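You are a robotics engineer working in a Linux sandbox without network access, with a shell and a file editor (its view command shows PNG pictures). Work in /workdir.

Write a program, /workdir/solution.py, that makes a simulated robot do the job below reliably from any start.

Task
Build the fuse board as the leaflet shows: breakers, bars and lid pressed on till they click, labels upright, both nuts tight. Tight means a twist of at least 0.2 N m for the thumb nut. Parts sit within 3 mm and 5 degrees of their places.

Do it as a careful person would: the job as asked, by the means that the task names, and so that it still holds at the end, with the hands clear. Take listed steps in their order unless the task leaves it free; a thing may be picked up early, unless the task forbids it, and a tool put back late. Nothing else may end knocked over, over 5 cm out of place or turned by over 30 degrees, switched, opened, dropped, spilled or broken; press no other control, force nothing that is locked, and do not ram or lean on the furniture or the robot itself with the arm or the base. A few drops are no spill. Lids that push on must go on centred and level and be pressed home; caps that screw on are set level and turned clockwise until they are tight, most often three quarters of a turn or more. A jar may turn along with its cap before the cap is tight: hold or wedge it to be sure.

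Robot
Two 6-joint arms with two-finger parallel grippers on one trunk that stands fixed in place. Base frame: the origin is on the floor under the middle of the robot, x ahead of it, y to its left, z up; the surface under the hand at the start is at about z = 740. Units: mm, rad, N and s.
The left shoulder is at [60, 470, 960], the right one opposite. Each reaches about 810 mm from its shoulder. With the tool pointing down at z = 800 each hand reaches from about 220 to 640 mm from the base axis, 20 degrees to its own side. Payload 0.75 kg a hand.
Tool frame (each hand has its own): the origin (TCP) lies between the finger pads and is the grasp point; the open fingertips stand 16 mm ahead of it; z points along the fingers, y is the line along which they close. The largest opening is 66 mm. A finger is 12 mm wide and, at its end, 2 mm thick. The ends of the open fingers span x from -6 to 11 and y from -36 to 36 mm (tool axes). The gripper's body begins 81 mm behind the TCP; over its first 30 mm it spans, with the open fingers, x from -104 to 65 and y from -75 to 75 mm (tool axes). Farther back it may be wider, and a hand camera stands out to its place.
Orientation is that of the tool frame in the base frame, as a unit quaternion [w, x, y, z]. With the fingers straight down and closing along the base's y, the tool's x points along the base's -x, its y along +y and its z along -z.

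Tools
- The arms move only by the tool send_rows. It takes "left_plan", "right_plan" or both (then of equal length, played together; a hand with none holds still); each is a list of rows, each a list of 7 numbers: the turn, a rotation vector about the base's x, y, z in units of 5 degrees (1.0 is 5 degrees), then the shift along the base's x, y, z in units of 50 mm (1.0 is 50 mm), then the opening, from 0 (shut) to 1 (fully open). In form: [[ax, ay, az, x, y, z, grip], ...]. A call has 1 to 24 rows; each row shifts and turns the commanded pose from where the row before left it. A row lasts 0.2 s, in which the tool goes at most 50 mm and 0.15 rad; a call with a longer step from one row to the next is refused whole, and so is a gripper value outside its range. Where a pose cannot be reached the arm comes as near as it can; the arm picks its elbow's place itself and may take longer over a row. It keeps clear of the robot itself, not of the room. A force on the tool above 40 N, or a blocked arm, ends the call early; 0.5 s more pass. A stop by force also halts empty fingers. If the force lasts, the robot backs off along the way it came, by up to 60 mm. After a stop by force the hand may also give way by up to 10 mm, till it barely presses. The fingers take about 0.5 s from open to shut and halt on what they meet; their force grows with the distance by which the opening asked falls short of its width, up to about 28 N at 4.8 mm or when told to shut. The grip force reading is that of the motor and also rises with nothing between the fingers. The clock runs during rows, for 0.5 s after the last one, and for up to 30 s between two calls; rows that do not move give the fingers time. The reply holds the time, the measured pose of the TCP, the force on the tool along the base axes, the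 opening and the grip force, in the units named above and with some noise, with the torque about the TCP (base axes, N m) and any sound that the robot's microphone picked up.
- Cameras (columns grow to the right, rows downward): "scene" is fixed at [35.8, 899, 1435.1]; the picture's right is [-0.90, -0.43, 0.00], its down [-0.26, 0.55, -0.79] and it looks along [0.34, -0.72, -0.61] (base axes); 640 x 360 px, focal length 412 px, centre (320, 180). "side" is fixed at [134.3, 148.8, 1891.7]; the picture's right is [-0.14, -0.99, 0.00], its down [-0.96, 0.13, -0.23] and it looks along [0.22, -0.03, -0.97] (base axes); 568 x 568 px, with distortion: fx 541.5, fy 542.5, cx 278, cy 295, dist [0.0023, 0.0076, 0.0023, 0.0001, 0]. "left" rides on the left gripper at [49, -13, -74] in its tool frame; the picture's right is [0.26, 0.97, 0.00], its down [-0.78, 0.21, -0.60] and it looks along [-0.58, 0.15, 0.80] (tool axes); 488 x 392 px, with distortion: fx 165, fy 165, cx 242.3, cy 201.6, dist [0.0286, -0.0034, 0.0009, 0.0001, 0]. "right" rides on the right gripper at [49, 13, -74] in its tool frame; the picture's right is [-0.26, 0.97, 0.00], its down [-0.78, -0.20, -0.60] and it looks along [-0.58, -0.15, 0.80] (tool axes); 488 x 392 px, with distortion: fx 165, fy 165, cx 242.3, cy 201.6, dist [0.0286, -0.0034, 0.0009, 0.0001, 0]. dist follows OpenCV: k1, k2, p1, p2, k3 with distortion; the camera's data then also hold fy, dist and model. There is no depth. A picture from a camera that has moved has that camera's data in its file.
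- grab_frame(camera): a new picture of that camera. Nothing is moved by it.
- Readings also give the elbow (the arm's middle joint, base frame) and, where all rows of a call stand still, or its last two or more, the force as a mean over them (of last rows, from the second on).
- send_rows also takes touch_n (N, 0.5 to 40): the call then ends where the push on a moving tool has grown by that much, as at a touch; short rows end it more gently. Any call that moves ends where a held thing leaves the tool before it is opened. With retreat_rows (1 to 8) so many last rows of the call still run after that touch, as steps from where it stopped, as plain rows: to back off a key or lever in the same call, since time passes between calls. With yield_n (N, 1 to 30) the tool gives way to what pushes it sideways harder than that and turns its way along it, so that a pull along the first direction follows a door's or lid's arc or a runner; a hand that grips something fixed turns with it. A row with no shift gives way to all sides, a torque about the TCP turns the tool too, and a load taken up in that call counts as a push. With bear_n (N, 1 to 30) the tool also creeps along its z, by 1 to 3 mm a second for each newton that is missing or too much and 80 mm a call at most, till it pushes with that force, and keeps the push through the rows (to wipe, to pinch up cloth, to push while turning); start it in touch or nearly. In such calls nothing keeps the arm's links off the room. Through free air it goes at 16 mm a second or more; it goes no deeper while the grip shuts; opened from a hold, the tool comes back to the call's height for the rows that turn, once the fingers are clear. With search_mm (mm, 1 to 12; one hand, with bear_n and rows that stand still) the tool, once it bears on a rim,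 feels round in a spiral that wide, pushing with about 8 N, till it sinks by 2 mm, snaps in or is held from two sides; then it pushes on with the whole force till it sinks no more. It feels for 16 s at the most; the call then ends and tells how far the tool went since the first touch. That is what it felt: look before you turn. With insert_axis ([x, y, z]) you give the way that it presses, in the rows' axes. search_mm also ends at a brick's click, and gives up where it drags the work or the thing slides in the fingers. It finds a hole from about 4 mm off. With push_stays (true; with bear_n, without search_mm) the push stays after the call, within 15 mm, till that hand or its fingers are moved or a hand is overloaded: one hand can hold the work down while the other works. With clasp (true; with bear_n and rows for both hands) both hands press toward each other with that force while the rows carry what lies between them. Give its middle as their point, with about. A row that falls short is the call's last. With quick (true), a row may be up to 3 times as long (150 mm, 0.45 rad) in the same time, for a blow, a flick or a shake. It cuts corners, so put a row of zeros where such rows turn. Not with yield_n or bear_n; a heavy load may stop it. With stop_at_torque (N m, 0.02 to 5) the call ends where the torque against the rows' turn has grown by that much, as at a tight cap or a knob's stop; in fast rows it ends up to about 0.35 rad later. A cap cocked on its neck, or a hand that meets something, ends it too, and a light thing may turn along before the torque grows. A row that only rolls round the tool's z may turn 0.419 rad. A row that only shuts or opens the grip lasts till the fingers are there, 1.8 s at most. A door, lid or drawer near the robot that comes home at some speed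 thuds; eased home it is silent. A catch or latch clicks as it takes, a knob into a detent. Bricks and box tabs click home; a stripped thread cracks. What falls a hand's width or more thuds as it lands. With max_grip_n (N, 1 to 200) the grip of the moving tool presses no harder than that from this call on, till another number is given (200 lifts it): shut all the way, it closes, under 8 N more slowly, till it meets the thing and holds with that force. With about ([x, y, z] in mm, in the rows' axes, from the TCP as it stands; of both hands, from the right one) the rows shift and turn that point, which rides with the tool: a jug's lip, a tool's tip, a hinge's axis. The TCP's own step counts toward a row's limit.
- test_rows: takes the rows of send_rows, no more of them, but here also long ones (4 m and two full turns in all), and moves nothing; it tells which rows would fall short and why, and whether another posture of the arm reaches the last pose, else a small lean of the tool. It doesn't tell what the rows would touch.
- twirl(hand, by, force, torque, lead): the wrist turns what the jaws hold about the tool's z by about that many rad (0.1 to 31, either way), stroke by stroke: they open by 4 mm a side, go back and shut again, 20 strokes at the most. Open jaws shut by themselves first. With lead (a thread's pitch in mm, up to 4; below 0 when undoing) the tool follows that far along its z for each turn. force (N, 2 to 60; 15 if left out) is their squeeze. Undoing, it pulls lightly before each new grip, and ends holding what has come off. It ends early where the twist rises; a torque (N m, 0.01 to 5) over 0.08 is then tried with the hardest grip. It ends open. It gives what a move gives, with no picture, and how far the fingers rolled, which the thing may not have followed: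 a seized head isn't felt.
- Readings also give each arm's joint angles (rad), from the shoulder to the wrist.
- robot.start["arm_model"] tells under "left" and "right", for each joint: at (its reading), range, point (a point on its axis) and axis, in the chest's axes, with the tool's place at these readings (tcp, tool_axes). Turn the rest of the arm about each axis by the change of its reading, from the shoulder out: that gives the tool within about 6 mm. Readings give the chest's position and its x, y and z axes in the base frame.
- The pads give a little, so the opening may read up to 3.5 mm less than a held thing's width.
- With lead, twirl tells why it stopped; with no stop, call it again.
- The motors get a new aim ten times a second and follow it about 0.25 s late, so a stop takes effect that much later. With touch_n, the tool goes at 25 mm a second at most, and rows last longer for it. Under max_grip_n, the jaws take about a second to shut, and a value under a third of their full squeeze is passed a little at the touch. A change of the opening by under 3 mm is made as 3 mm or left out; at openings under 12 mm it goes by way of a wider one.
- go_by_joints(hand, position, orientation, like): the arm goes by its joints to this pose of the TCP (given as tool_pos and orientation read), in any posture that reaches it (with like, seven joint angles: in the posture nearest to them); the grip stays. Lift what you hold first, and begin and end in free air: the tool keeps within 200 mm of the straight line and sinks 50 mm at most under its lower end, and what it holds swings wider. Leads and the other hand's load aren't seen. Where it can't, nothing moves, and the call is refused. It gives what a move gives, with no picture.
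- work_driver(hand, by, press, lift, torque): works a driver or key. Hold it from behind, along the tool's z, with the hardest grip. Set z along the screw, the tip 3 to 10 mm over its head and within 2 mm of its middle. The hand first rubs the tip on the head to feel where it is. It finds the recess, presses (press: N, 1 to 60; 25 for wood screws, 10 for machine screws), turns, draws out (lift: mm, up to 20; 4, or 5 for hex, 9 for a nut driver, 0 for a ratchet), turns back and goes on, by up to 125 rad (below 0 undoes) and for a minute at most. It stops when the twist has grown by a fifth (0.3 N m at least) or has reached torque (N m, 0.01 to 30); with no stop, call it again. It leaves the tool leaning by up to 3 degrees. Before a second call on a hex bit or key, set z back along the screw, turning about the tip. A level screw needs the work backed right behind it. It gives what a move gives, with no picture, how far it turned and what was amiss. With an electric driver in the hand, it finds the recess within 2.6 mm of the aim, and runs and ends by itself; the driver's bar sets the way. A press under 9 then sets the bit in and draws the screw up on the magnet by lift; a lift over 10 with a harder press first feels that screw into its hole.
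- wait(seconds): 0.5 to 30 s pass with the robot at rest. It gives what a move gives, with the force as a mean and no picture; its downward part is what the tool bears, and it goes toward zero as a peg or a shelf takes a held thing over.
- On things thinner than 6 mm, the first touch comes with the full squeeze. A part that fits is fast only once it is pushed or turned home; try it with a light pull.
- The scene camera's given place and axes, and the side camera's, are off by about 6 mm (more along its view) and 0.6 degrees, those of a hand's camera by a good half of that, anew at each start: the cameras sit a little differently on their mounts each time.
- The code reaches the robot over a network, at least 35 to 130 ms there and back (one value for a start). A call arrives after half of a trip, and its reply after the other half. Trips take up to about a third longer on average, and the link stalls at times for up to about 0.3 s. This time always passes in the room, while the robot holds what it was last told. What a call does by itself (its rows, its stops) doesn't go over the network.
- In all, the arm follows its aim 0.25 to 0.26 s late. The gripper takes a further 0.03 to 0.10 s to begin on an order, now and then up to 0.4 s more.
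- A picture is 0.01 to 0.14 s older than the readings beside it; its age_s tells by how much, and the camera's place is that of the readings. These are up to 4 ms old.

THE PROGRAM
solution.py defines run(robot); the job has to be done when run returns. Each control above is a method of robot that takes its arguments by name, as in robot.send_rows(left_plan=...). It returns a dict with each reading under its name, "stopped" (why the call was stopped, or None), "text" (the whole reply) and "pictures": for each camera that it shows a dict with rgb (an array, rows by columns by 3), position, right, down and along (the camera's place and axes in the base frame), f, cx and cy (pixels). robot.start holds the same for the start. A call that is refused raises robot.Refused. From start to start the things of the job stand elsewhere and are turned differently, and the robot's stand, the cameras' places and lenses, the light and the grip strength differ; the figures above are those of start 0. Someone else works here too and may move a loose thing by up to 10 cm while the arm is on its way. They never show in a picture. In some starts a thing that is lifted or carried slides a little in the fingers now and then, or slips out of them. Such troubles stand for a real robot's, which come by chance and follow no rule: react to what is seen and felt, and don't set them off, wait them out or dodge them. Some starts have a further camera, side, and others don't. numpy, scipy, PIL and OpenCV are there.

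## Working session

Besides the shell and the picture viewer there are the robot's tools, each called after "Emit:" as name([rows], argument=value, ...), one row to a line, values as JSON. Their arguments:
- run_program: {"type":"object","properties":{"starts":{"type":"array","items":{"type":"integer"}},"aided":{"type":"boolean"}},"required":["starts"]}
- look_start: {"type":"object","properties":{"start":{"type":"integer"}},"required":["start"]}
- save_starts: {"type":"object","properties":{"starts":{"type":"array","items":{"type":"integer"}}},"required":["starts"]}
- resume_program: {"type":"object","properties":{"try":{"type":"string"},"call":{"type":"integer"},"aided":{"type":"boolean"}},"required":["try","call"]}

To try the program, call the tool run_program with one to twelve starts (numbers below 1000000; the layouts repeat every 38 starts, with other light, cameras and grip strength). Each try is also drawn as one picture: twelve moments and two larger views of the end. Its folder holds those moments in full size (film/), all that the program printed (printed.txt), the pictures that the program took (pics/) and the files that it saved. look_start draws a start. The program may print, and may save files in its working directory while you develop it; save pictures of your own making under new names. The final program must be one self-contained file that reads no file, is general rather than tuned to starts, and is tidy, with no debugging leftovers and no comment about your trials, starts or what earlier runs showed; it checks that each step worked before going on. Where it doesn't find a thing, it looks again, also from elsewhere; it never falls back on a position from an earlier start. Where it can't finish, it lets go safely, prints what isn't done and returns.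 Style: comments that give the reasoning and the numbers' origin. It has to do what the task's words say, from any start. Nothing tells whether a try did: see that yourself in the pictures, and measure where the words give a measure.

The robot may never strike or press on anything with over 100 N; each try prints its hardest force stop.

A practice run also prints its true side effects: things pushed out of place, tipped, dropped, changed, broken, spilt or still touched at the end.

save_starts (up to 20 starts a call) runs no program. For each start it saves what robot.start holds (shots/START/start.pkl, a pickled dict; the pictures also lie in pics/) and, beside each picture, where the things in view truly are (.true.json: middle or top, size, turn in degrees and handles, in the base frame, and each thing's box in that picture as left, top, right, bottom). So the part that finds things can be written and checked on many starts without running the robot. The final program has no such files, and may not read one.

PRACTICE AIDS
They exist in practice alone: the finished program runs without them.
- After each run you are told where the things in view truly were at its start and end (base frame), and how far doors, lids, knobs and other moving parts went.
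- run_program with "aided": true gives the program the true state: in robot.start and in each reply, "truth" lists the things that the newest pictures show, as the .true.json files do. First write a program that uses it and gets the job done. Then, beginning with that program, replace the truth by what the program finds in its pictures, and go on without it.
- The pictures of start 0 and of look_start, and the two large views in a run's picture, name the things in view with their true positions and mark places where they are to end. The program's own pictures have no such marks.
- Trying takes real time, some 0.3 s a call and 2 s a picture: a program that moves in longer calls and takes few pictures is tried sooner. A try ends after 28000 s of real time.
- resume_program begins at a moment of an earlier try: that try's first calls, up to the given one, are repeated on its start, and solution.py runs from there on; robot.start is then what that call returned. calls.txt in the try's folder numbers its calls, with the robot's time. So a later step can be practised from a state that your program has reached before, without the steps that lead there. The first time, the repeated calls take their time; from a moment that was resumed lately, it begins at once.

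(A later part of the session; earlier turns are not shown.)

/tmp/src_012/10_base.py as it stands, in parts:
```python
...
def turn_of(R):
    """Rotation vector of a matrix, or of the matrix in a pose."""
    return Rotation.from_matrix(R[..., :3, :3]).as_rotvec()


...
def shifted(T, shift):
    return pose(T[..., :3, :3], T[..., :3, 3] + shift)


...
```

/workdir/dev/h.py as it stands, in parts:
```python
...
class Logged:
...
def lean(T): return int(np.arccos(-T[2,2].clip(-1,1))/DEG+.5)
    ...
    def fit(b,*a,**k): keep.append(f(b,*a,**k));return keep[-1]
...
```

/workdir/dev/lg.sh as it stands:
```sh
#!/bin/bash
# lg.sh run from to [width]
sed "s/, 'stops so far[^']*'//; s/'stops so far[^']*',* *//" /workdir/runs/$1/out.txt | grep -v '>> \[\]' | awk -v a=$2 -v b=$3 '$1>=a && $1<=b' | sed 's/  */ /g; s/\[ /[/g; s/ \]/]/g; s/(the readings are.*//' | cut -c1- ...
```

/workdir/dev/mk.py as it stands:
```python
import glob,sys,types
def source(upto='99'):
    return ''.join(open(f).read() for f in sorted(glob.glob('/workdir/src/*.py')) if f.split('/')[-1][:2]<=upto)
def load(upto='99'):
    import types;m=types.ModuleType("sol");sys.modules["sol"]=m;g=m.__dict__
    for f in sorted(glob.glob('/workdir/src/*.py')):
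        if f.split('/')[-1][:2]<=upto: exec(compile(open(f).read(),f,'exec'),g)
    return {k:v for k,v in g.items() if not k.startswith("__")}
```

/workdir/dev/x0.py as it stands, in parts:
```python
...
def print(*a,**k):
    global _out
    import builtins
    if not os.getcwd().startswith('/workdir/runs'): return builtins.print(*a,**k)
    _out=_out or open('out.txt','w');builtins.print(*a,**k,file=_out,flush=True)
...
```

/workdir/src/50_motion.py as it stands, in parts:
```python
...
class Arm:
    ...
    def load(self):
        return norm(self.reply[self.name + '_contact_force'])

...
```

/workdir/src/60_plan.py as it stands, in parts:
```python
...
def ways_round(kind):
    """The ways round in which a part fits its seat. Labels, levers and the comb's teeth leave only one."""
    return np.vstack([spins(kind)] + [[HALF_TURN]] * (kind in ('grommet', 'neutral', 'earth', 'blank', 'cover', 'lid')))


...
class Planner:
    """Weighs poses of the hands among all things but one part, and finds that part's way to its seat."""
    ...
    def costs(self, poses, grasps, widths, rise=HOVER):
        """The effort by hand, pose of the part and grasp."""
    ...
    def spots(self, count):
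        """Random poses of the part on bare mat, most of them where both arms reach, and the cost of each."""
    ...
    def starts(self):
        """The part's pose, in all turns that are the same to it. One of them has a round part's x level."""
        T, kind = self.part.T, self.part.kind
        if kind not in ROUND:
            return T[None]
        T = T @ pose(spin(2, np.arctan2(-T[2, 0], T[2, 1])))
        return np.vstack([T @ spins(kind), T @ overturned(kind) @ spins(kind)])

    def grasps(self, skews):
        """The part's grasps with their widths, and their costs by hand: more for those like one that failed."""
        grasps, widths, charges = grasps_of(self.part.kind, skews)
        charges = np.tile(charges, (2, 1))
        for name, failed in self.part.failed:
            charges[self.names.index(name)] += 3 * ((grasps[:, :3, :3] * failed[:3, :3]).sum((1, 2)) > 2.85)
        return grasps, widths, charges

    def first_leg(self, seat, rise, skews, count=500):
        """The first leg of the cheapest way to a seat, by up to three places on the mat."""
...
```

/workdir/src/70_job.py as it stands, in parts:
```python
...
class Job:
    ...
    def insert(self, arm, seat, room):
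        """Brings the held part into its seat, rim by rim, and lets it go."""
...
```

View /workdir/v/a.png

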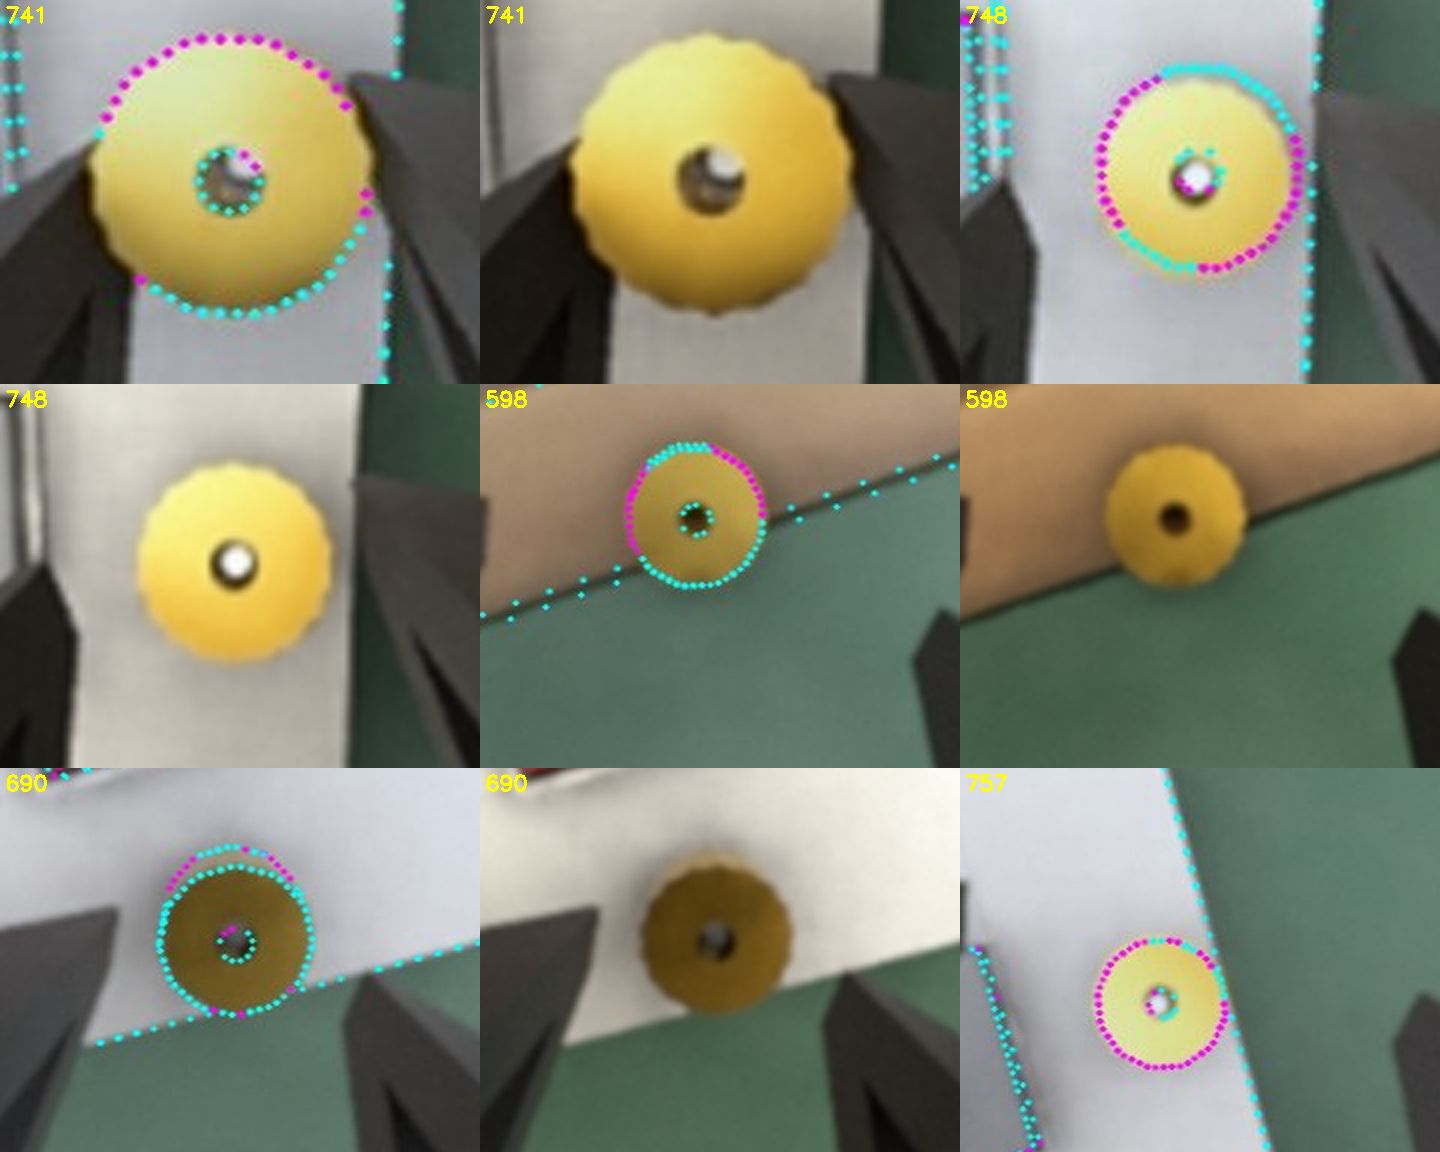

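```bash
cd /workdir; grep -n "==\|!!" runs/013_start1/out.txt | cut -c1-110; grep base runs/013_start1/out.txt | head -1 | cut -c1-1200; ls runs/013_start1 runs/013_start1/film | head -40
```

```text
3:  20 == grommet t 31 wall 109 wait 43 pics 8
48:  59 == grommet t 114 wall 244 wait 171 pics 17
77:  84 == grommet t 150 wall 296 wait 219 pics 23
102: 109 == neutral t 190 wall 347 wait 266 pics 29
139: 123 !! neutral: the neutral is not where it was
156: 130 !! neutral: the neutral is not where it was
161: 132 !! neutral: the neutral is not where it was
199: 170 == earth t 315 wall 519 wait 408 pics 42
230: 204 == main t 382 wall 609 wait 490 pics 47
273: 252 == trip t 472 wall 738 wait 607 pics 55
307: 288 == orange t 539 wall 820 wait 683 pics 61
342: 326 == blue t 612 wall 905 wait 761 pics 67
376: 364 == blue t 688 wall 998 wait 845 pics 73
469: 459 == green t 840 wall 1227 wait 1061 pics 91
511: 503 == green t 923 wall 1352 wait 1177 pics 98
536: 526 == blank t 956 wall 1403 wait 1226 pics 102
560: 549 == comb t 993 wall 1451 wait 1272 pics 106
562: 549 !! comb: no hand can bring the comb to its seat
565: 549 !! comb: no hand can bring the comb to its seat
568: 549 !! comb: no hand can bring the comb to its seat
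571: 549 !! comb: no hand can bring the comb to its seat
574: 549 !! comb: no hand can bring the comb to its seat
577: 549 !! comb: no hand can bring the comb to its seat
579: 549 !! SKIPPED comb
581: 549 == sleeve t 993 wall 1453 wait 1272 pics 106
600: 568 == sleeve t 1029 wall 1490 wait 1307 pics 111
667: 638 !! SKIPPED sleeve
669: 638 == cover t 1171 wall 1670 wait 1451 pics 123
718: 684 == nut t 1236 wall 1772 wait 1544 pics 136
761: 791 !! nut: the left arm fell short: stopped in row 6 (left hand): the held thing left the tool; the comm
771: 800 !! nut: the fingers missed the nut
778: 806 !! nut: the fingers missed the nut
786: 812 !! nut: the fingers missed the nut
795: 818 !! nut: the fingers missed the nut
802: 824 !! nut: the fingers missed the nut
804: 824 !! SKIPPED nut
806: 824 == nut t 1547 wall 2359 wait 2112 pics 149
813: 831 !! nut: the fingers missed the nut
821: 837 !! nut: the fingers missed the nut
829: 843 !! nut: the fingers missed the nut
837: 849 !! nut: the fingers missed the nut
846: 855 !! nut: the fingers missed the nut
856: 861 !! nut: the fingers missed the nut
858: 861 !! SKIPPED nut
860: 861 == lid t 1604 wall 2453 wait 2195 pics 155
872: 869 !! lid: the fingers missed the lid
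881: 872 !! lid: the lid is not where it was
902: 889 !! The fuse board is built.
903: 889 !! end t 1663 wall 2563 wait 2294 pics 160
  20 base [-537.8  -95.5 -747.2] grommet [-109, -184, 12] t0 | grommet [-225, 199, 13] t3 | grommet [-161, -62, 12] t0 | neutral [-151, 17, 7] t90 | earth [-225, -106, 8] t88 | main [112, -412, 15] t77 | trip [-222, -316, 19] t90 | orange [49, -265, 38] t0 | blue [49, -206, 38] t0 | blue [-62, -365, 38] t1 | green [-61, -275, 38] t0 | green [-61, -320, 38] t0 | blank [-186, -396, 10] t90 | comb [-219, 58, 13] t1 | sleeve [-212, -225, 20] t0 | sleeve [-4, 220, 8] t90 | cover [1, 315, 25] t1 | nut [-127, -128, 9] t0 | nut [-81, -233, 8] t0 | lid [-186, 332, 12] t2
runs/013_start1:
calls.txt
film
film.png
found.pkl
hold
log.pkl
out.txt
ov
pics
printed.txt
solution.py
st

runs/013_start1/film:
00_0s.png
01_64s.png
02_111s.png
03_163s.png
04_273s.png
05_382s.png
06_592s.png
07_817s.png
08_1007s.png
09_1178s.png
10_1452s.png
11_1663s.png
```

```bash
cd /workdir; grep -n "==\|!!" runs/013_start19/out.txt | cut -c1-110; dev/lg.sh 013_start19 125 245 150 | grep -v "line err\|    hold\|take " 
```

```text
3:  20 == grommet t 33 wall 108 wait 43 pics 8
32:  46 == grommet t 96 wall 200 wait 132 pics 14
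51:  65 == grommet t 128 wall 249 wait 178 pics 18
82:  93 == neutral t 169 wall 306 wait 232 pics 24
112: 123 == earth t 223 wall 376 wait 296 pics 29
214: 230 !! earth: the left arm fell short: stopped in row 8 (left hand): the force on the tool passed its lim
227: 244 !! SKIPPED earth
229: 244 == main t 481 wall 769 wait 622 pics 53
274: 292 == trip t 568 wall 868 wait 711 pics 61
310: 328 == orange t 627 wall 947 wait 785 pics 67
345: 369 == blue t 710 wall 1060 wait 892 pics 73
380: 408 == blue t 786 wall 1149 wait 974 pics 79
444: 475 == green t 901 wall 1335 wait 1152 pics 90
491: 524 == green t 991 wall 1453 wait 1261 pics 98
528: 561 == blank t 1050 wall 1527 wait 1330 pics 104
640: 670 !! blank: the left arm can not reach there
653: 683 !! blank: the left arm can not reach there
665: 697 !! blank: the left arm can not reach there
677: 711 !! blank: the left arm can not reach there
684: 718 !! SKIPPED blank
686: 718 == comb t 1311 wall 1938 wait 1718 pics 133
747: 775 == sleeve t 1414 wall 2086 wait 1848 pics 147
754: 784 !! sleeve: the fingers missed the sleeve
762: 791 !! sleeve: the fingers missed the sleeve
792: 823 == sleeve t 1517 wall 2219 wait 1957 pics 155
806: 827 !! sleeve: the sleeve is not where it was
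814: 835 !! sleeve: the fingers missed the sleeve
825: 838 !! sleeve: the sleeve is not where it was
837: 849 !! sleeve: the fingers missed the sleeve
845: 857 !! sleeve: the fingers missed the sleeve
861: 860 !! sleeve: the sleeve is not where it was
867: 865 !! SKIPPED sleeve
869: 865 == cover t 1611 wall 2305 wait 2033 pics 165
894: 887 == nut t 1646 wall 2357 wait 2081 pics 171
955: 977 !! ^^^^^^^^^^^^^^^^^^^^^^^^^^^^^^^^^^^^^^^^^^^^^^^^^^^^^^
960:    t=time.time();r=f(**kw);s.wait_s+=time.time()-t;s.n+=1;s.t=r.get('t',s.t);s.pics+=name=='grab_frame'
976: 977 !! end t 1835 wall 2709 wait 2422 pics 182
 126 look r fixed 0.66 hand [1.9 2.8 1.1] earth 78/167 moved [-0.3 -0. -0.2][-0.2 0.1 -0.7] 
 130 holds 54.7 32.5
 130 put
 133 look r fixed 0.62 hand [0.7 2.8 0.3] earth 77/169 moved [1. 3.3 -2.9][4.1 0.8 1.4] 
 133 hold [-0.9 0.2 2.7][0.8 3.9 -0.8] refused [1.6 -0.2 -1.2][-1.2 13.8 -2.3]
 137 pick earth left cost 19 at [-171.1 -259.9 7.] tilt 90 w 57 pad [-2.5 0. 22.] lean 45 > 46 to [63.8 -47.7 7.] True
 140 look l fixed 0.66 hand [-0.6 -2.3 1.5] earth 98/190 moved [-0.2 -0.2 -0.1][0.5 0.1 0.2] 
 143 holds 55.9 32.8
 146 look l fixed 0.54 hand [-0.1 1. -1.5] earth 95/161 moved [-0.5 0.6 -1.2][0. 1.2 -0.6] part [-1.2 1.2 31.6][0. 1.3 -0.6]
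 146 hold [-0.1 -0.5 -0.3][0.5 1.1 0.1] refused [-0.2 -0.7 0.1][0.1 1.6 0.1]
 148 look l fixed 0.54 hand [-0. -0.2 -0.1] earth 77/151 moved [0.3 -0.2 -0.1][-0.1 -1.1 -0.] part [1. 0.8 18.2][-0.3 -1. -0.]
 148 hold [-0.1 -0. 0.1][0.2 -1.1 0.] refused [0.4 0.4 -0.3][4.2 1.5 2.2]
 152 press 12 F [6.3, -6.7, 10.4] z 35.9 part [1. -0.4 1.4][0.2 -0.6 0.4]
 153 press 20 F [22.4, -19.8, 11.5] z 35.5 part [0.3 0.1 0.9][0.4 -0.8 0.1]
 154 press 27 F [-0.2, 2.6, 14.8] z 35.7 part [-1.8 0.9 1.1][0.8 -0.3 0.3]
 155 press 33 F [21.8, -17.3, 14.0] z 35.5 part [-1.8 1. 0.9][0.9 -0.3 0.3]
 156 >> ['stopped in row 3 (left hand): the force on the tool passed its limit at 40 N 
 160 look l fixed 0.52 hand [1.7 -1.3 0.3] earth 92/164 moved [2.3 -1.4 0.2][-0.9 -0.3 -0.3] part [1.7 -0.1 28.4][-0.7 0.2 -0.5]
 160 hold [-0.3 -0. 0.4][0.6 -0. -0.5] refused [-0.5 0.1 0.8][1.4 1. -0.5]
 162 look l fixed 0.48 hand [0. 0.4 0.] earth 78/171 moved [0.3 0.4 0.][-0.1 -0.3 0.2] part [2.8 0.4 17.8][-0.8 -0.1 -0.1]
 162 hold [-0.2 -0. 0.2][0. -0.4 -0.1] refused [-0.3 -0.5 0.7][-2.8 -0.5 -1.8]
 166 press 12 F [2.5, -1.3, 11.1] z 36.0 part [1.2 -0.5 1.3][0.3 -0.6 0.4]
 167 press 20 F [19.7, -18.3, 12.3] z 36.0 part [0.4 0.5 1.3][0.5 -0.6 0.5]
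 168 press 27 F [26.8, -23.7, 13.6] z 35.9 part [-0.2 0.5 1.2][0.7 -0.6 0.4]
 169 look l fixed 0.51 hand [0.3 0.1 0.5] earth 68/147 moved [0.4 0. 0.3][-0.3 1.4 -0.1] part [0.2 0.5 1.5][0.4 0.8 0.2]
 169 hold [-0. -0. 0.2][0.1 1.5 -0.2] refused [3.6 0.2 -5.3][0.7 5.6 -0.2]
 172 inserted False
 173 look l fixed 0.60 hand [-0.2 -0.2 -0.5] earth 93/184 moved [0.7 0.2 -2.8][0.1 -0.3 -0.3] 
 175 look l fixed 0.52 hand [-0.3 0.4 -0.3] earth 79/161 moved [-5.2 1. 3.1][3.9 -0.2 4.1] 
 175 lies_in True [-2.9 1.9 4.2][4.9 -0.4 5.5]
 175 thumb
 177 look l fixed 0.54 hand [-0.2 -1.2 0.7] earth 43/94 moved [-0.3 0.1 -0.2][-0.1 1.5 0.2] 
 179 press 12 F [-6.2, 4.7, 12.6] z 52.3 
 180 press 20 F [13.4, -11.3, 18.9] z 51.6 
 181 >> ['stopped in row 4 (left hand): the force on the tool passed its limit at 40 N 
 183 look l fixed 0.55 hand [-0.1 -0.3 -0.2] earth 78/113 moved [1. 0.5 -2.9][-0.7 5.5 -3.1] 
 187 look l fixed 0.50 hand [0.5 0.7 -0.5] earth 72/156 moved [-0.1 0. 0.2][0.2 0. 0.] 
 187 lies_in False [-1.7 2.1 1.2][4.7 6.6 2.4]
 187 pick earth left cost 35 at [60.8 -45. 22.] tilt 8 w 60 pad [0. 0. 22.] lean 40 > 47 to [-162.9 200.3 0.] False
 190 look l fixed 0.71 hand [0.3 -0.2 1.1] earth 147/200 moved [0.8 -0.6 0.2][-0.1 -0.7 -1.9] 
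 194 holds 55.9 32.9
 194 put
 196 look l fixed 0.57 hand [0.7 -0.1 0.4] earth 169/248 moved [0.6 0.9 2.5][3.4 -4.4 0.9] 
 196 hold [1.7 -0.3 -1.3][-2.1 4.7 -1.6] 
 200 pick earth left cost 16 at [-160.7 199.5 16.7] tilt 0 w 57 pad [2.5 0. 22.] lean 38 > 38 to [62.5 -47.1 7.] True
 203 look l fixed 0.58 hand [-1.1 -0.7 -0.3] earth 101/239 moved [1.3 -0.5 0.][-0.1 -0.1 -1.] 
 206 holds 56.0 32.9
 210 look l fixed 0.65 hand [1.1 0.4 0.4] earth 135/237 moved [1.6 -0.3 -0.4][0.4 0.1 -0.4] part [0.9 -1. 32.][0.3 0.1 -0.2]
 210 hold [-0.2 0.6 1.][0.1 -0.3 0.7] refused [0.1 1.2 2.8][-1.4 4.9 0.5]
 212 look l fixed 0.63 hand [0.1 0.1 0.2] earth 138/236 moved [0.1 -0.1 -0.1][0. 0.3 0.1] part [0.3 0.1 18.7][0.5 0.3 -0.]
 212 hold [-0.2 0.1 0.3][0.1 -0.3 0.] refused [-0.3 -0.2 -1.5][2.3 -4.7 0.3]
 215 press 12 F [18.0, -17.3, 7.8] z 32.6 part [1.1 0.3 -0.7][0.7 0.2 0.4]
 216 press 20 F [1.5, 0.5, 10.8] z 32.7 part [0.1 0.5 -0.6][1. 0.3 0.]
 217 press 27 F [10.5, -8.0, 12.3] z 32.8 part [-1.8 2.1 -0.6][1.8 0.7 0.]
 218 press 33 F [-0.1, 1.9, 12.6] z 32.7 part [-4.2 3.5 -0.9][2.4 1.3 0.1]
 219 press 39 F [28.0, -23.1, 13.1] z 32.6 part [-5.2 4.3 -1.][2.6 1.5 0.4]
 220 look l fixed 0.39 hand [2.6 -0.8 3.] earth 174/231 moved [3.1 -0.8 2.9][-1.1 -0.1 -0.2] part [-2.6 2.7 1.9][1.5 1.4 0.4]
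 220 hold [0.3 -0.1 0.4][-1.1 -0.3 -0.7] 
 223 inserted False
 224 look l fixed 0.37 hand [0.2 -0.4 -0.7] earth 176/246 moved [0.1 1.2 1.3][3.9 0.9 0.6] 
 227 look l fixed 0.41 hand [-0.6 -0.7 -1.6] earth 62/164 moved [-0. -0. -1.2][-0.1 0. -0.] 
 227 lies_in False [-2.3 4.1 3.3][5.2 2.2 1.1]
 227 pick earth left cost 21 at [60.1 -42.1 23.9] tilt 6 w 57 pad [2.5 0. 22.] lean 43 > 46 to [62.5 -46.2 7.] True
 229 look l fixed 0.52 hand [-0.3 -0.4 1.] earth 66/170 moved [-1.2 -1.5 0.2][0.1 0. 4.1] 
 230 >> ['stopped in row 8 (left hand): the force on the tool passed its limit at 40 N 
 230 !! earth: the left arm fell short: stopped in row 8 (left hand): the force on the tool passed its limit at 40 N 
 230 recover
 230 pick earth left cost 35 at [58.1 -43.9 23.9] tilt 9 w 57 pad [2.5 0. 22.] lean 44 > 52 to [-199.3 131.9 0.] False
 235 look l fixed 0.46 hand [1.5 0.1 1.1] earth 162/231 moved [1.4 0.6 -0.3][-0.1 -1.6 -5.] 
 238 holds 56.0 33.5
 238 put
 240 look l fixed 0.52 hand [0.3 0.1 0.3] earth 182/237 moved [1.4 1.5 -0.5][7.9 -5.5 -1.2] 
 240 hold [-0.7 0.1 1.2][-1.1 9.5 0.1] 
 244 !! SKIPPED earth
 244 recover
 244 == main t 481 wall 769 wait 622 pics 53
 244 pick main right cost 33 at [37.5 -390. 13.9] tilt 94 w 44 pad [0. -6. 58.5] lean 4 > 0 to [-166.7 -309.1 17.2] False
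```

```bash
cd /workdir; dev/lg.sh 013_start1 549 640 150 | grep -v "line err\|    hold" | head -70; grep -n "comb" runs/013_start1/out.txt | grep -v "!!" | cut -c1-150 | head; dev/lg.sh 013_start19 636 672 150 | grep -v "    hold"
```

```text
 549 inserted True
 549 == comb t 993 wall 1451 wait 1272 pics 106
 549 make_room
 549 !! comb: no hand can bring the comb to its seat
 549 recover
 549 make_room
 549 !! comb: no hand can bring the comb to its seat
 549 recover
 549 make_room
 549 !! comb: no hand can bring the comb to its seat
 549 recover
 549 make_room
 549 !! comb: no hand can bring the comb to its seat
 549 recover
 549 make_room
 549 !! comb: no hand can bring the comb to its seat
 549 recover
 549 make_room
 549 !! comb: no hand can bring the comb to its seat
 549 recover
 549 !! SKIPPED comb
 549 recover
 549 == sleeve t 993 wall 1453 wait 1272 pics 106
 549 pick sleeve left cost 9 at [-213.3 -225.7 20.2] tilt 0 w 16 pad [0. 0. 30.] lean 23 > 22 to [-1.3 122.9 21.9] True
 552 look l fixed 0.68 hand [0.5 0.2 0.2] sleeve 38/49 moved [-0. -0.1 0.][-0. 0. -0.1] 
 555 holds 14.7 33.2
 557 look l fixed 0.77 hand [0.3 -0.9 -0.] sleeve 40/52 moved [0.4 -0.9 0.2][0.1 -0.1 0.1] part [1.2 -1.3 75.4][0.2 -0.1 -0.1]
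 557 hold [0.1 -0.1 -0.1][0.1 -0.2 -0.1] 
 559 look l fixed 0.74 hand [0. -0.1 0.2] sleeve 42/52 moved [0.1 -0.1 0.2][0.1 -0.1 0.2] part [-0.5 -0.3 62.1][0.3 0. 0.1]
 559 hold [-0. 0. -0.][0.1 -0.1 -0.1] 
 565 inserted False
 566 look l fixed 0.71 hand [-0. 0. -0.3] sleeve 36/45 moved [-0. -0.4 0.2][-1.1 0.1 -0.2] 
 568 look l fixed 0.69 hand [0.1 1.1 -0.2] sleeve 40/51 moved [-0. 0. -1.1][0.2 -0.3 -1.5] 
 568 lies_in True [0.5 -0.2 -0.1][-0.6 -0.1 -1.]
 568 == sleeve t 1029 wall 1490 wait 1307 pics 111
 568 make_room
 568 pick lid left cost 0 at [-187.1 332.7 12.2] tilt 1 w 57 pad [0. 0. 14.] lean 15 > 15 to [-157.7 29.7 0.] False
 570 look l fixed 0.65 hand [1.6 -0.5 0.] lid 37/48 moved [-0. -1.3 0.][-0. -0. 0.1] 
 573 holds 57.0 33.0
 573 put
 575 look l fixed 0.60 hand [-0.5 0.7 0.7] lid 27/35 moved [-0.4 1.2 1.5][0.1 0.3 0.4] 
 575 hold [0.7 -0. -0.6][0.4 0. -0.3] 
 579 make_room
 579 pick cover left cost 0 at [-0.6 314.4 24.7] tilt 0 w 8 pad [54.8 0. 43.] lean 7 > 8 to [-98.3 295.5 0.] False
 582 look l fixed 0.57 hand [0.1 -0.6 -0.2] cover 247/286 moved [-0.3 0.7 0.][-0. -0. -0.1] 
 585 holds 9.6 32.9
 585 put
 588 look l fixed 0.63 hand [0.1 0.8 -0.] cover 87/114 moved [-0. 0.6 -0.1][-0. 0.1 0.] 
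 588 hold [-0.2 -0.1 0.1][0. -0. 0.1] 
 592 make_room
 592 pick lid left cost 0 at [-157.4 29.9 12.] tilt 0 w 57 pad [0. 0. 14.] lean 7 > 8 to [-145. 11.7 0.] False
 594 look l fixed 0.69 hand [-0.2 -0.4 0.1] lid 29/39 moved [-0.5 -0.7 0.1][-0.2 -0. 0.1] 
 597 holds 57.0 33.0
 597 put
 599 look l fixed 0.72 hand [-0.3 0.3 0.2] lid 26/54 moved [-0.3 0.7 1.3][0.2 -0.1 0.] 
 599 hold [0.5 0. -1.1][-0.1 0.2 -0.1] refused [-1.1 2.5 -11.8][-1.5 1.5 0.1]
 603 make_room
 603 pick lid left cost 0 at [-144.6 12.1 12.] tilt 0 w 57 pad [0. 0. 14.] lean 7 > 8 to [-153.9 14.6 0.] False
 605 look l fixed 0.71 hand [0.1 -0.1 -0.] lid 28/39 moved [-0.2 -0.5 0.3][-0.2 -0.1 -0.2] 
 608 holds 57.0 33.0
 608 put
 611 look l fixed 0.62 hand [-0.2 -0.7 -0.] lid 22/44 moved [-0.1 -0.6 0.6][0.1 -0.3 -0.2] 
 611 hold [0. -0.1 -0.6][0.3 -0.1 0.2] refused [1.8 -0.2 -3.6][9.7 0.1 1.3]
 615 make_room
 615 pick cover left cost 0 at [-99.1 295.1 24.4] tilt 0 w 8 pad [54.8 0. 43.] lean 7 > 8 to [-63.4 308.1 0.] False
 618 look l fixed 0.69 hand [0.2 0.1 -0.5] cover 219/264 moved [0.3 -0.2 -0.][-0. -0.1 -0.1] 
 621 holds 9.6 33.3
 621 put
 623 look l fixed 0.65 hand [0.1 0.7 0.2] cover 77/109 moved [0.1 0.7 0.1][0.1 -0.1 0.1] 
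 623 hold [-0. -0. 0.][-0.1 0. -0.1] 
2:  20 base [-537.8  -95.5 -747.2] grommet [-109, -184, 12] t0 | grommet [-225, 199, 13] t3 | grommet [-161, -62, 12] t0 | neutral [-151, 17, 7] t90 |
560: 549 == comb t 993 wall 1451 wait 1272 pics 106
790: 814     take comb False [-8.5 60.3 90.8] 1/32 gain 2536/4169 [0. 0. 0.][0. 0. 0.]
885: 874     take comb True [-252.6   90.3   18.2] 34/56 gain 2542/1439 [ 4.1 57.6  1.6][  0.7   3.5 -18.5]
 636 look r fixed 0.67 hand [0.7 -0.5 -0.4] blank 105/139 moved [0.4 0.1 -0.2][-0. -0.9 -0.1] 
 636 lies_in True [-1.5 0.9 3.4][-1.2 -3.3 -2.8]
 636 thumb
 640 look l fixed 0.74 hand [-1.2 -0.2 0.1] blank 35/49 moved [-0. 0. -0.][0.1 -0. -0.] 
 641 line err [-0.5 -0.7 2.6] 
 642 press 12 F [5.0, -4.3, 12.5] z 89.5 
 643 press 20 F [4.5, -3.7, 16.9] z 88.7 
 644 press 27 F [5.7, -5.2, 22.3] z 88.5 
 645 press 33 F [12.4, -10.9, 26.9] z 88.1 
 646 >> ['stopped in row 2 (left hand): the force on the tool passed its limit at 40 N 
 647 line err [2.6 -2.8 14.2] 
 648 look l fixed 0.72 hand [-0. -0.8 -0.3] blank 16/23 moved [0.2 1.4 -0.7][-2.3 0.5 0.2] 
 649 line err [3.5 -4.5 22.2] 
 653 look l fixed 0.59 hand [-0.3 0.2 -0.5] blank 49/81 moved [-0.2 -0.3 0.6][-1.1 -0.2 1.5] 
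 653 lies_in True [-1.2 2.4 3.2][-4.4 -3.2 -1.]
 653 pick blank left cost 34 at [-2.8 -76.3 40.7] tilt 5 w 44 pad [0. 0. 58.5] lean 34 > 30 to [-152.4 223. 0.] False
 655 look l fixed 0.80 hand [0.3 -0.4 0.4] blank 50/65 moved [-0.2 -0.2 0.1][0.1 0.1 -0.2] 
 656 line err [1.4 -1.1 4.2] 
 657 line err [1.5 -0.3 0.8] 
 658 holds 44.1 32.6
 658 put
 661 look l fixed 0.55 hand [-1. -0.1 0.3] blank 52/61 moved [-2.7 0.2 0.8][0.2 2. -0.3] 
 661 hold [1. 0.2 -0.][-0.2 1.9 0.2] 
 662 line err [-0.2 0.1 2.8] 
 665 line err [0.2 0.2 1.7] 
 665 pick blank left cost 17 at [-152.9 223. 33.7] tilt 0 w 44 pad [0. 3. 58.5] lean 38 > 37 to [-1.5 -79. 5.9] True
 667 look l fixed 0.64 hand [-0.1 -0.2 -0.1] blank 158/170 moved [0.5 -0.6 0.1][0.1 -0.4 -0.1] 
 668 line err [-0.5 0.3 0.9] 
 669 line err [-0.5 -0.1 -0.4] 
 670 holds 43.9 33.3
 670 !! blank: the left arm can not reach there
 670 recover
 671 put
```

View /workdir/runs/013_start1/film.png

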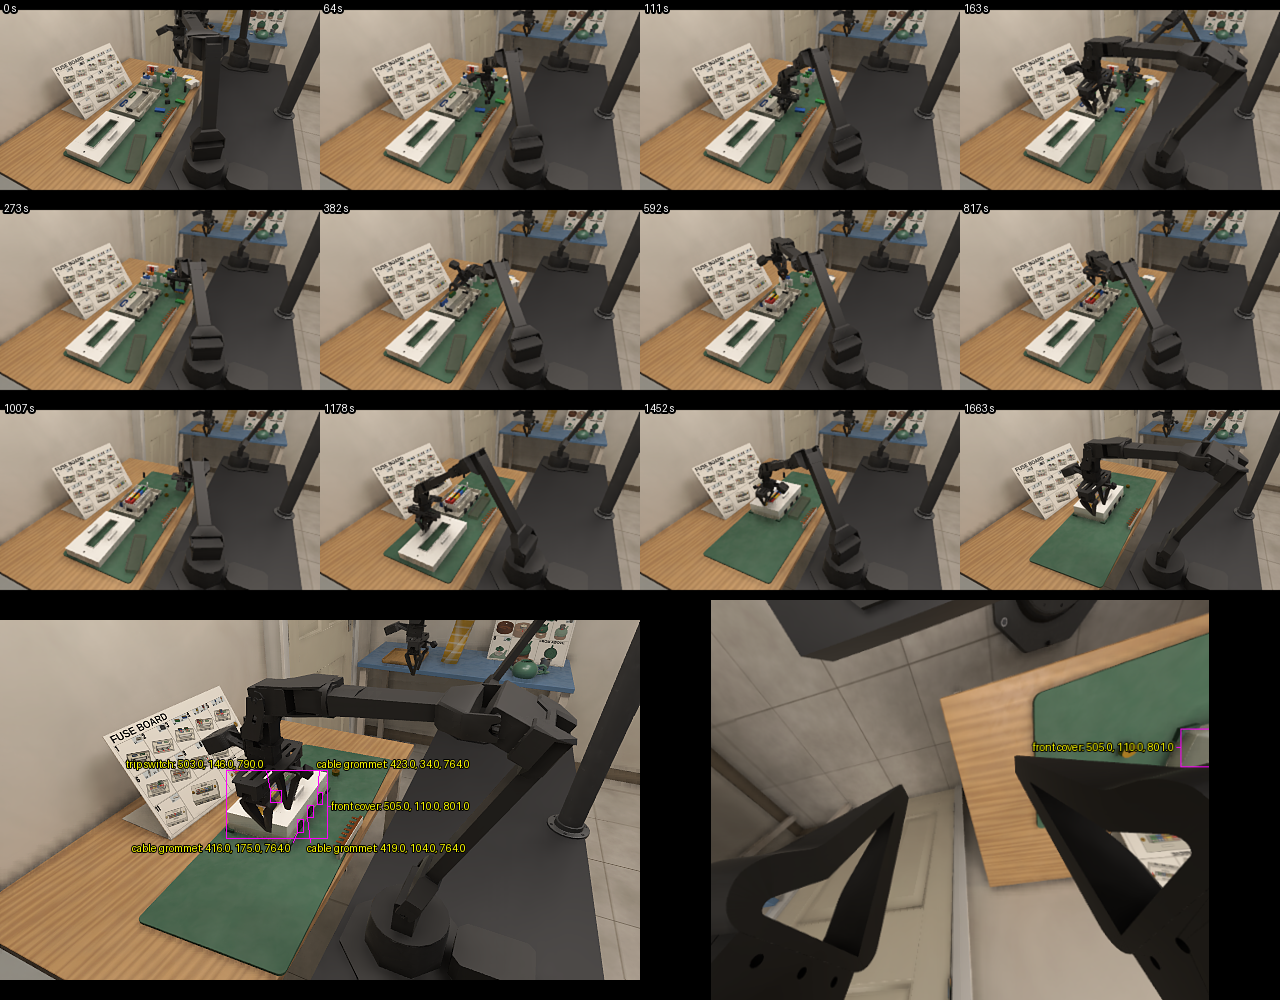

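```bash
cd /workdir; cat > /tmp/d3.py <<'E'
import sys,pickle;sys.path.insert(0,'/workdir/dev')
from h import *
import h
class RR: n=0
h.R=RR;h.log=print
J=pickle.load(open('/workdir/runs/013_start1/st/549.pkl','rb'));S=J.scene
print(S.base.T[:3,3])
for p in S.loose: print(p.kind,p.middle,180-lean(p.T),turn_of(p.T)/DEG)
for kind in('comb','sleeve'):
  for p in [p for p in S.loose if p.kind==kind]:
    P=Planner(S,p);seat=[s for k,s in SEATS if k==kind][-1];fit=FITS[kind]
    for sk in SKEWS:
        g,w,c=P.grasps(sk)
        pk=P.costs(P.starts(),g,w).min(1);se=P.costs(shifted(seat,Z*fit.loose)@ways_round(kind),g,w,fit.over).min(1)
        print(kind,sk,len(g),'pick',np.isfinite(pk).sum(1),pk.min(1),'seat',np.isfinite(se).sum(1),se.min(1),'both',np.isfinite(pk+se).sum(1),'spots',len(P.spots(500)[0]),P.first_leg(shifted(seat,Z*fit.loose),fit.over,sk).cost)
E
./py /tmp/d3.py; dev/lg.sh 013_start1 684 800 150 | grep -v "line err\|    hold\|take" | head -60
```

```text
[-539.   -97.2 -747.8]
comb [-219.4   58.    12.3] 1 [-0.1  0.9 -2.6]
sleeve [-213.3 -225.7   20.2] 0 [-0.1  0.3  9.4]
sleeve [ -4.  219.9   8. ] 90 [72.8 63.6 63.5]
cover [ -0.5 314.5  24.7] 0 [  0.   -0.2 180. ]
nut [-128.4 -127.9    9.3] 0 [-0.4  0.1 22.5]
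nut [ -81.5 -232.7    8.9] 1 [ -0.4   0.9 130.5]
lid [-187.1  332.7   12.3] 1 [   1.1    0.2 -160.4]
comb () 338 pick [81 15] [0.3 0.5] seat [0 0] [inf inf] both [0 0] spots 500 inf
comb (8, 15) 530 pick [81 15] [0.3 0.5] seat [0 0] [inf inf] both [0 0] spots 500 inf
comb (8, 15, 22, 28) 722 pick [81 15] [0.3 0.5] seat [0 0] [inf inf] both [0 0] spots 500 inf
sleeve () 672 pick [134 366] [0.9 0.3] seat [ 24 138] [4.5 1.8] both [  0 111] spots 500 10.375310778617859
sleeve (8, 15) 3744 pick [ 672 1830] [0.9 0.3] seat [120 612] [4.4 1.8] both [  0 509] spots 500 10.375310778617859
sleeve (8, 15, 22, 28) 6816 pick [1272 3288] [0.8 0.3] seat [ 219 1017] [3.3 1. ] both [  4 852] spots 500 10.375310778617859
sleeve () 672 pick [0 0] [inf inf] seat [ 24 138] [4.5 1.8] both [0 0] spots 500 inf
sleeve (8, 15) 3744 pick [0 0] [inf inf] seat [120 612] [4.4 1.8] both [0 0] spots 500 inf
sleeve (8, 15, 22, 28) 6816 pick [0 0] [inf inf] seat [ 219 1017] [3.3 1. ] both [0 0] spots 500 inf
 684 look l fixed 0.64 hand [-0.4 -0.7 0.8] cover 229/280 moved [0. -0.1 -0.2][0.1 0. 0.1] 
 684 lies_in True [-1. 0.6 0.8][0. 0.1 0.2]
 684 == nut t 1236 wall 1772 wait 1544 pics 136
 684 pick nut left cost 9 at [-128.4 -128. 9.3] tilt 1 w 25 pad [0. 0. 10.5] lean 15 > 15 to [-0.9 122.2 69.3] True
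 687 look l fixed 0.68 hand [0.8 0.4 -0.1] nut 77/92 moved [-0.1 -0.2 0.][-0. 0. -0.9] 
 691 holds 25.0 33.1
 695 look l fixed 0.65 hand [-0.3 -1.2 -0.9] nut 25/79 moved [-0.5 -1.6 -0.8][1.1 0.1 0.2] part [-1.5 -2.4 33.7][1. -0.1 0.4]
 695 hold [0.4 0. 0.][-0.2 -1.1 -0.1] refused [2. 0.7 -9.][0.5 2.9 2.3]
 697 look l fixed 0.64 hand [-0. -0.3 0.2] nut 31/82 moved [-0.1 -0.6 0.9][1. -0.2 0.1] part [-0.5 -1.2 22.9][2.1 -0.6 0.6]
 697 hold [0.5 0.1 -0.7][0. -1. -0.] refused [0.1 -0. -0.7][0.5 -3.2 1.3]
 700 press 5 F [-2.7, 1.2, 8.0] z 85.7 part [0. -0.8 7.2][-0.6 -0.5 0.5]
 703 inserted False
 704 look l fixed 0.68 hand [0.1 0.1 -0.1] nut 66/109 moved [0.3 -0.4 1.9][0. -2.3 0.] 
 704 lies_in True [0.4 -1.1 9.2][-0.6 -2.8 0.5]
 704 screw
 706 look l fixed 0.73 hand [-0.1 0.3 0.5] nut 71/102 moved [-0. -0. -1.2][0.3 -0.1 -0.] 
 711 twist True 235 deg lean 8 err [-1.2 -0.4 -1.8] M [-0.2 -0.8 -0.3] 24.3
 718 twist True 235 deg lean 8 err [-1.6 -0.5 -1.5] M [-0.6 -3.2 -0.5] 24.3
 725 twist True 235 deg lean 8 err [-1.6 -0.2 -0.9] M [1.2 -2.2 -0.1] 24.3
 730 look l fixed 0.72 hand [0.1 -0.4 -0.1] nut 80/106 moved [-0.2 -0.1 -0.2][0.2 -0.1 0.1] 
 735 twist True 235 deg lean 8 err [-1.8 -0.8 -0.1] M [0.7 -2.4 -0.4] 24.6
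 742 twist True 235 deg lean 8 err [-2. -0.8 -0.5] M [0. -2.9 -0.6] 25.0
 749 twist True 235 deg lean 8 err [-3.5 -0.8 -0.4] M [-1. -3.4 -0.8] 25.0
 754 look l fixed 0.73 hand [0.3 -0.3 -0.1] nut 78/106 moved [-0. -0.3 -0.4][0.1 0. 0.] 
 759 twist True 235 deg lean 8 err [-1.3 -0.7 0.5] M [-1.3 -3.6 -1.] 24.3
 766 twist True 235 deg lean 8 err [-2.1 -0.6 -1.] M [0.1 -3.8 -0.5] 24.3
 773 twist True 235 deg lean 8 err [-2.6 -0.8 -0.3] M [-0.3 -3.6 -0.3] 24.3
 778 look l fixed 0.73 hand [-0.2 -0.5 0.2] nut 76/100 moved [0. -0.3 -0.2][0.1 -0.1 -0.] 
 783 twist True 235 deg lean 8 err [-1.5 -0.8 -0.8] M [0.3 -2.4 -0.3] 24.6
 789 >> ['stopped in row 6 (left hand): the held thing left the tool; the commanded pose is now the measured one']
 791 !! nut: the left arm fell short: stopped in row 6 (left hand): the held thing left the tool; the commanded pose is now the measured one
 791 recover
 791 screw
 796 look l fixed 0.45 hand [-1.4 -0.4 -0.5] nut 9/108 moved [-0.1 -0.3 -0.][-0. 0. 0.2] 
 800 !! nut: the fingers missed the nut
 800 recover
 800 screw
```

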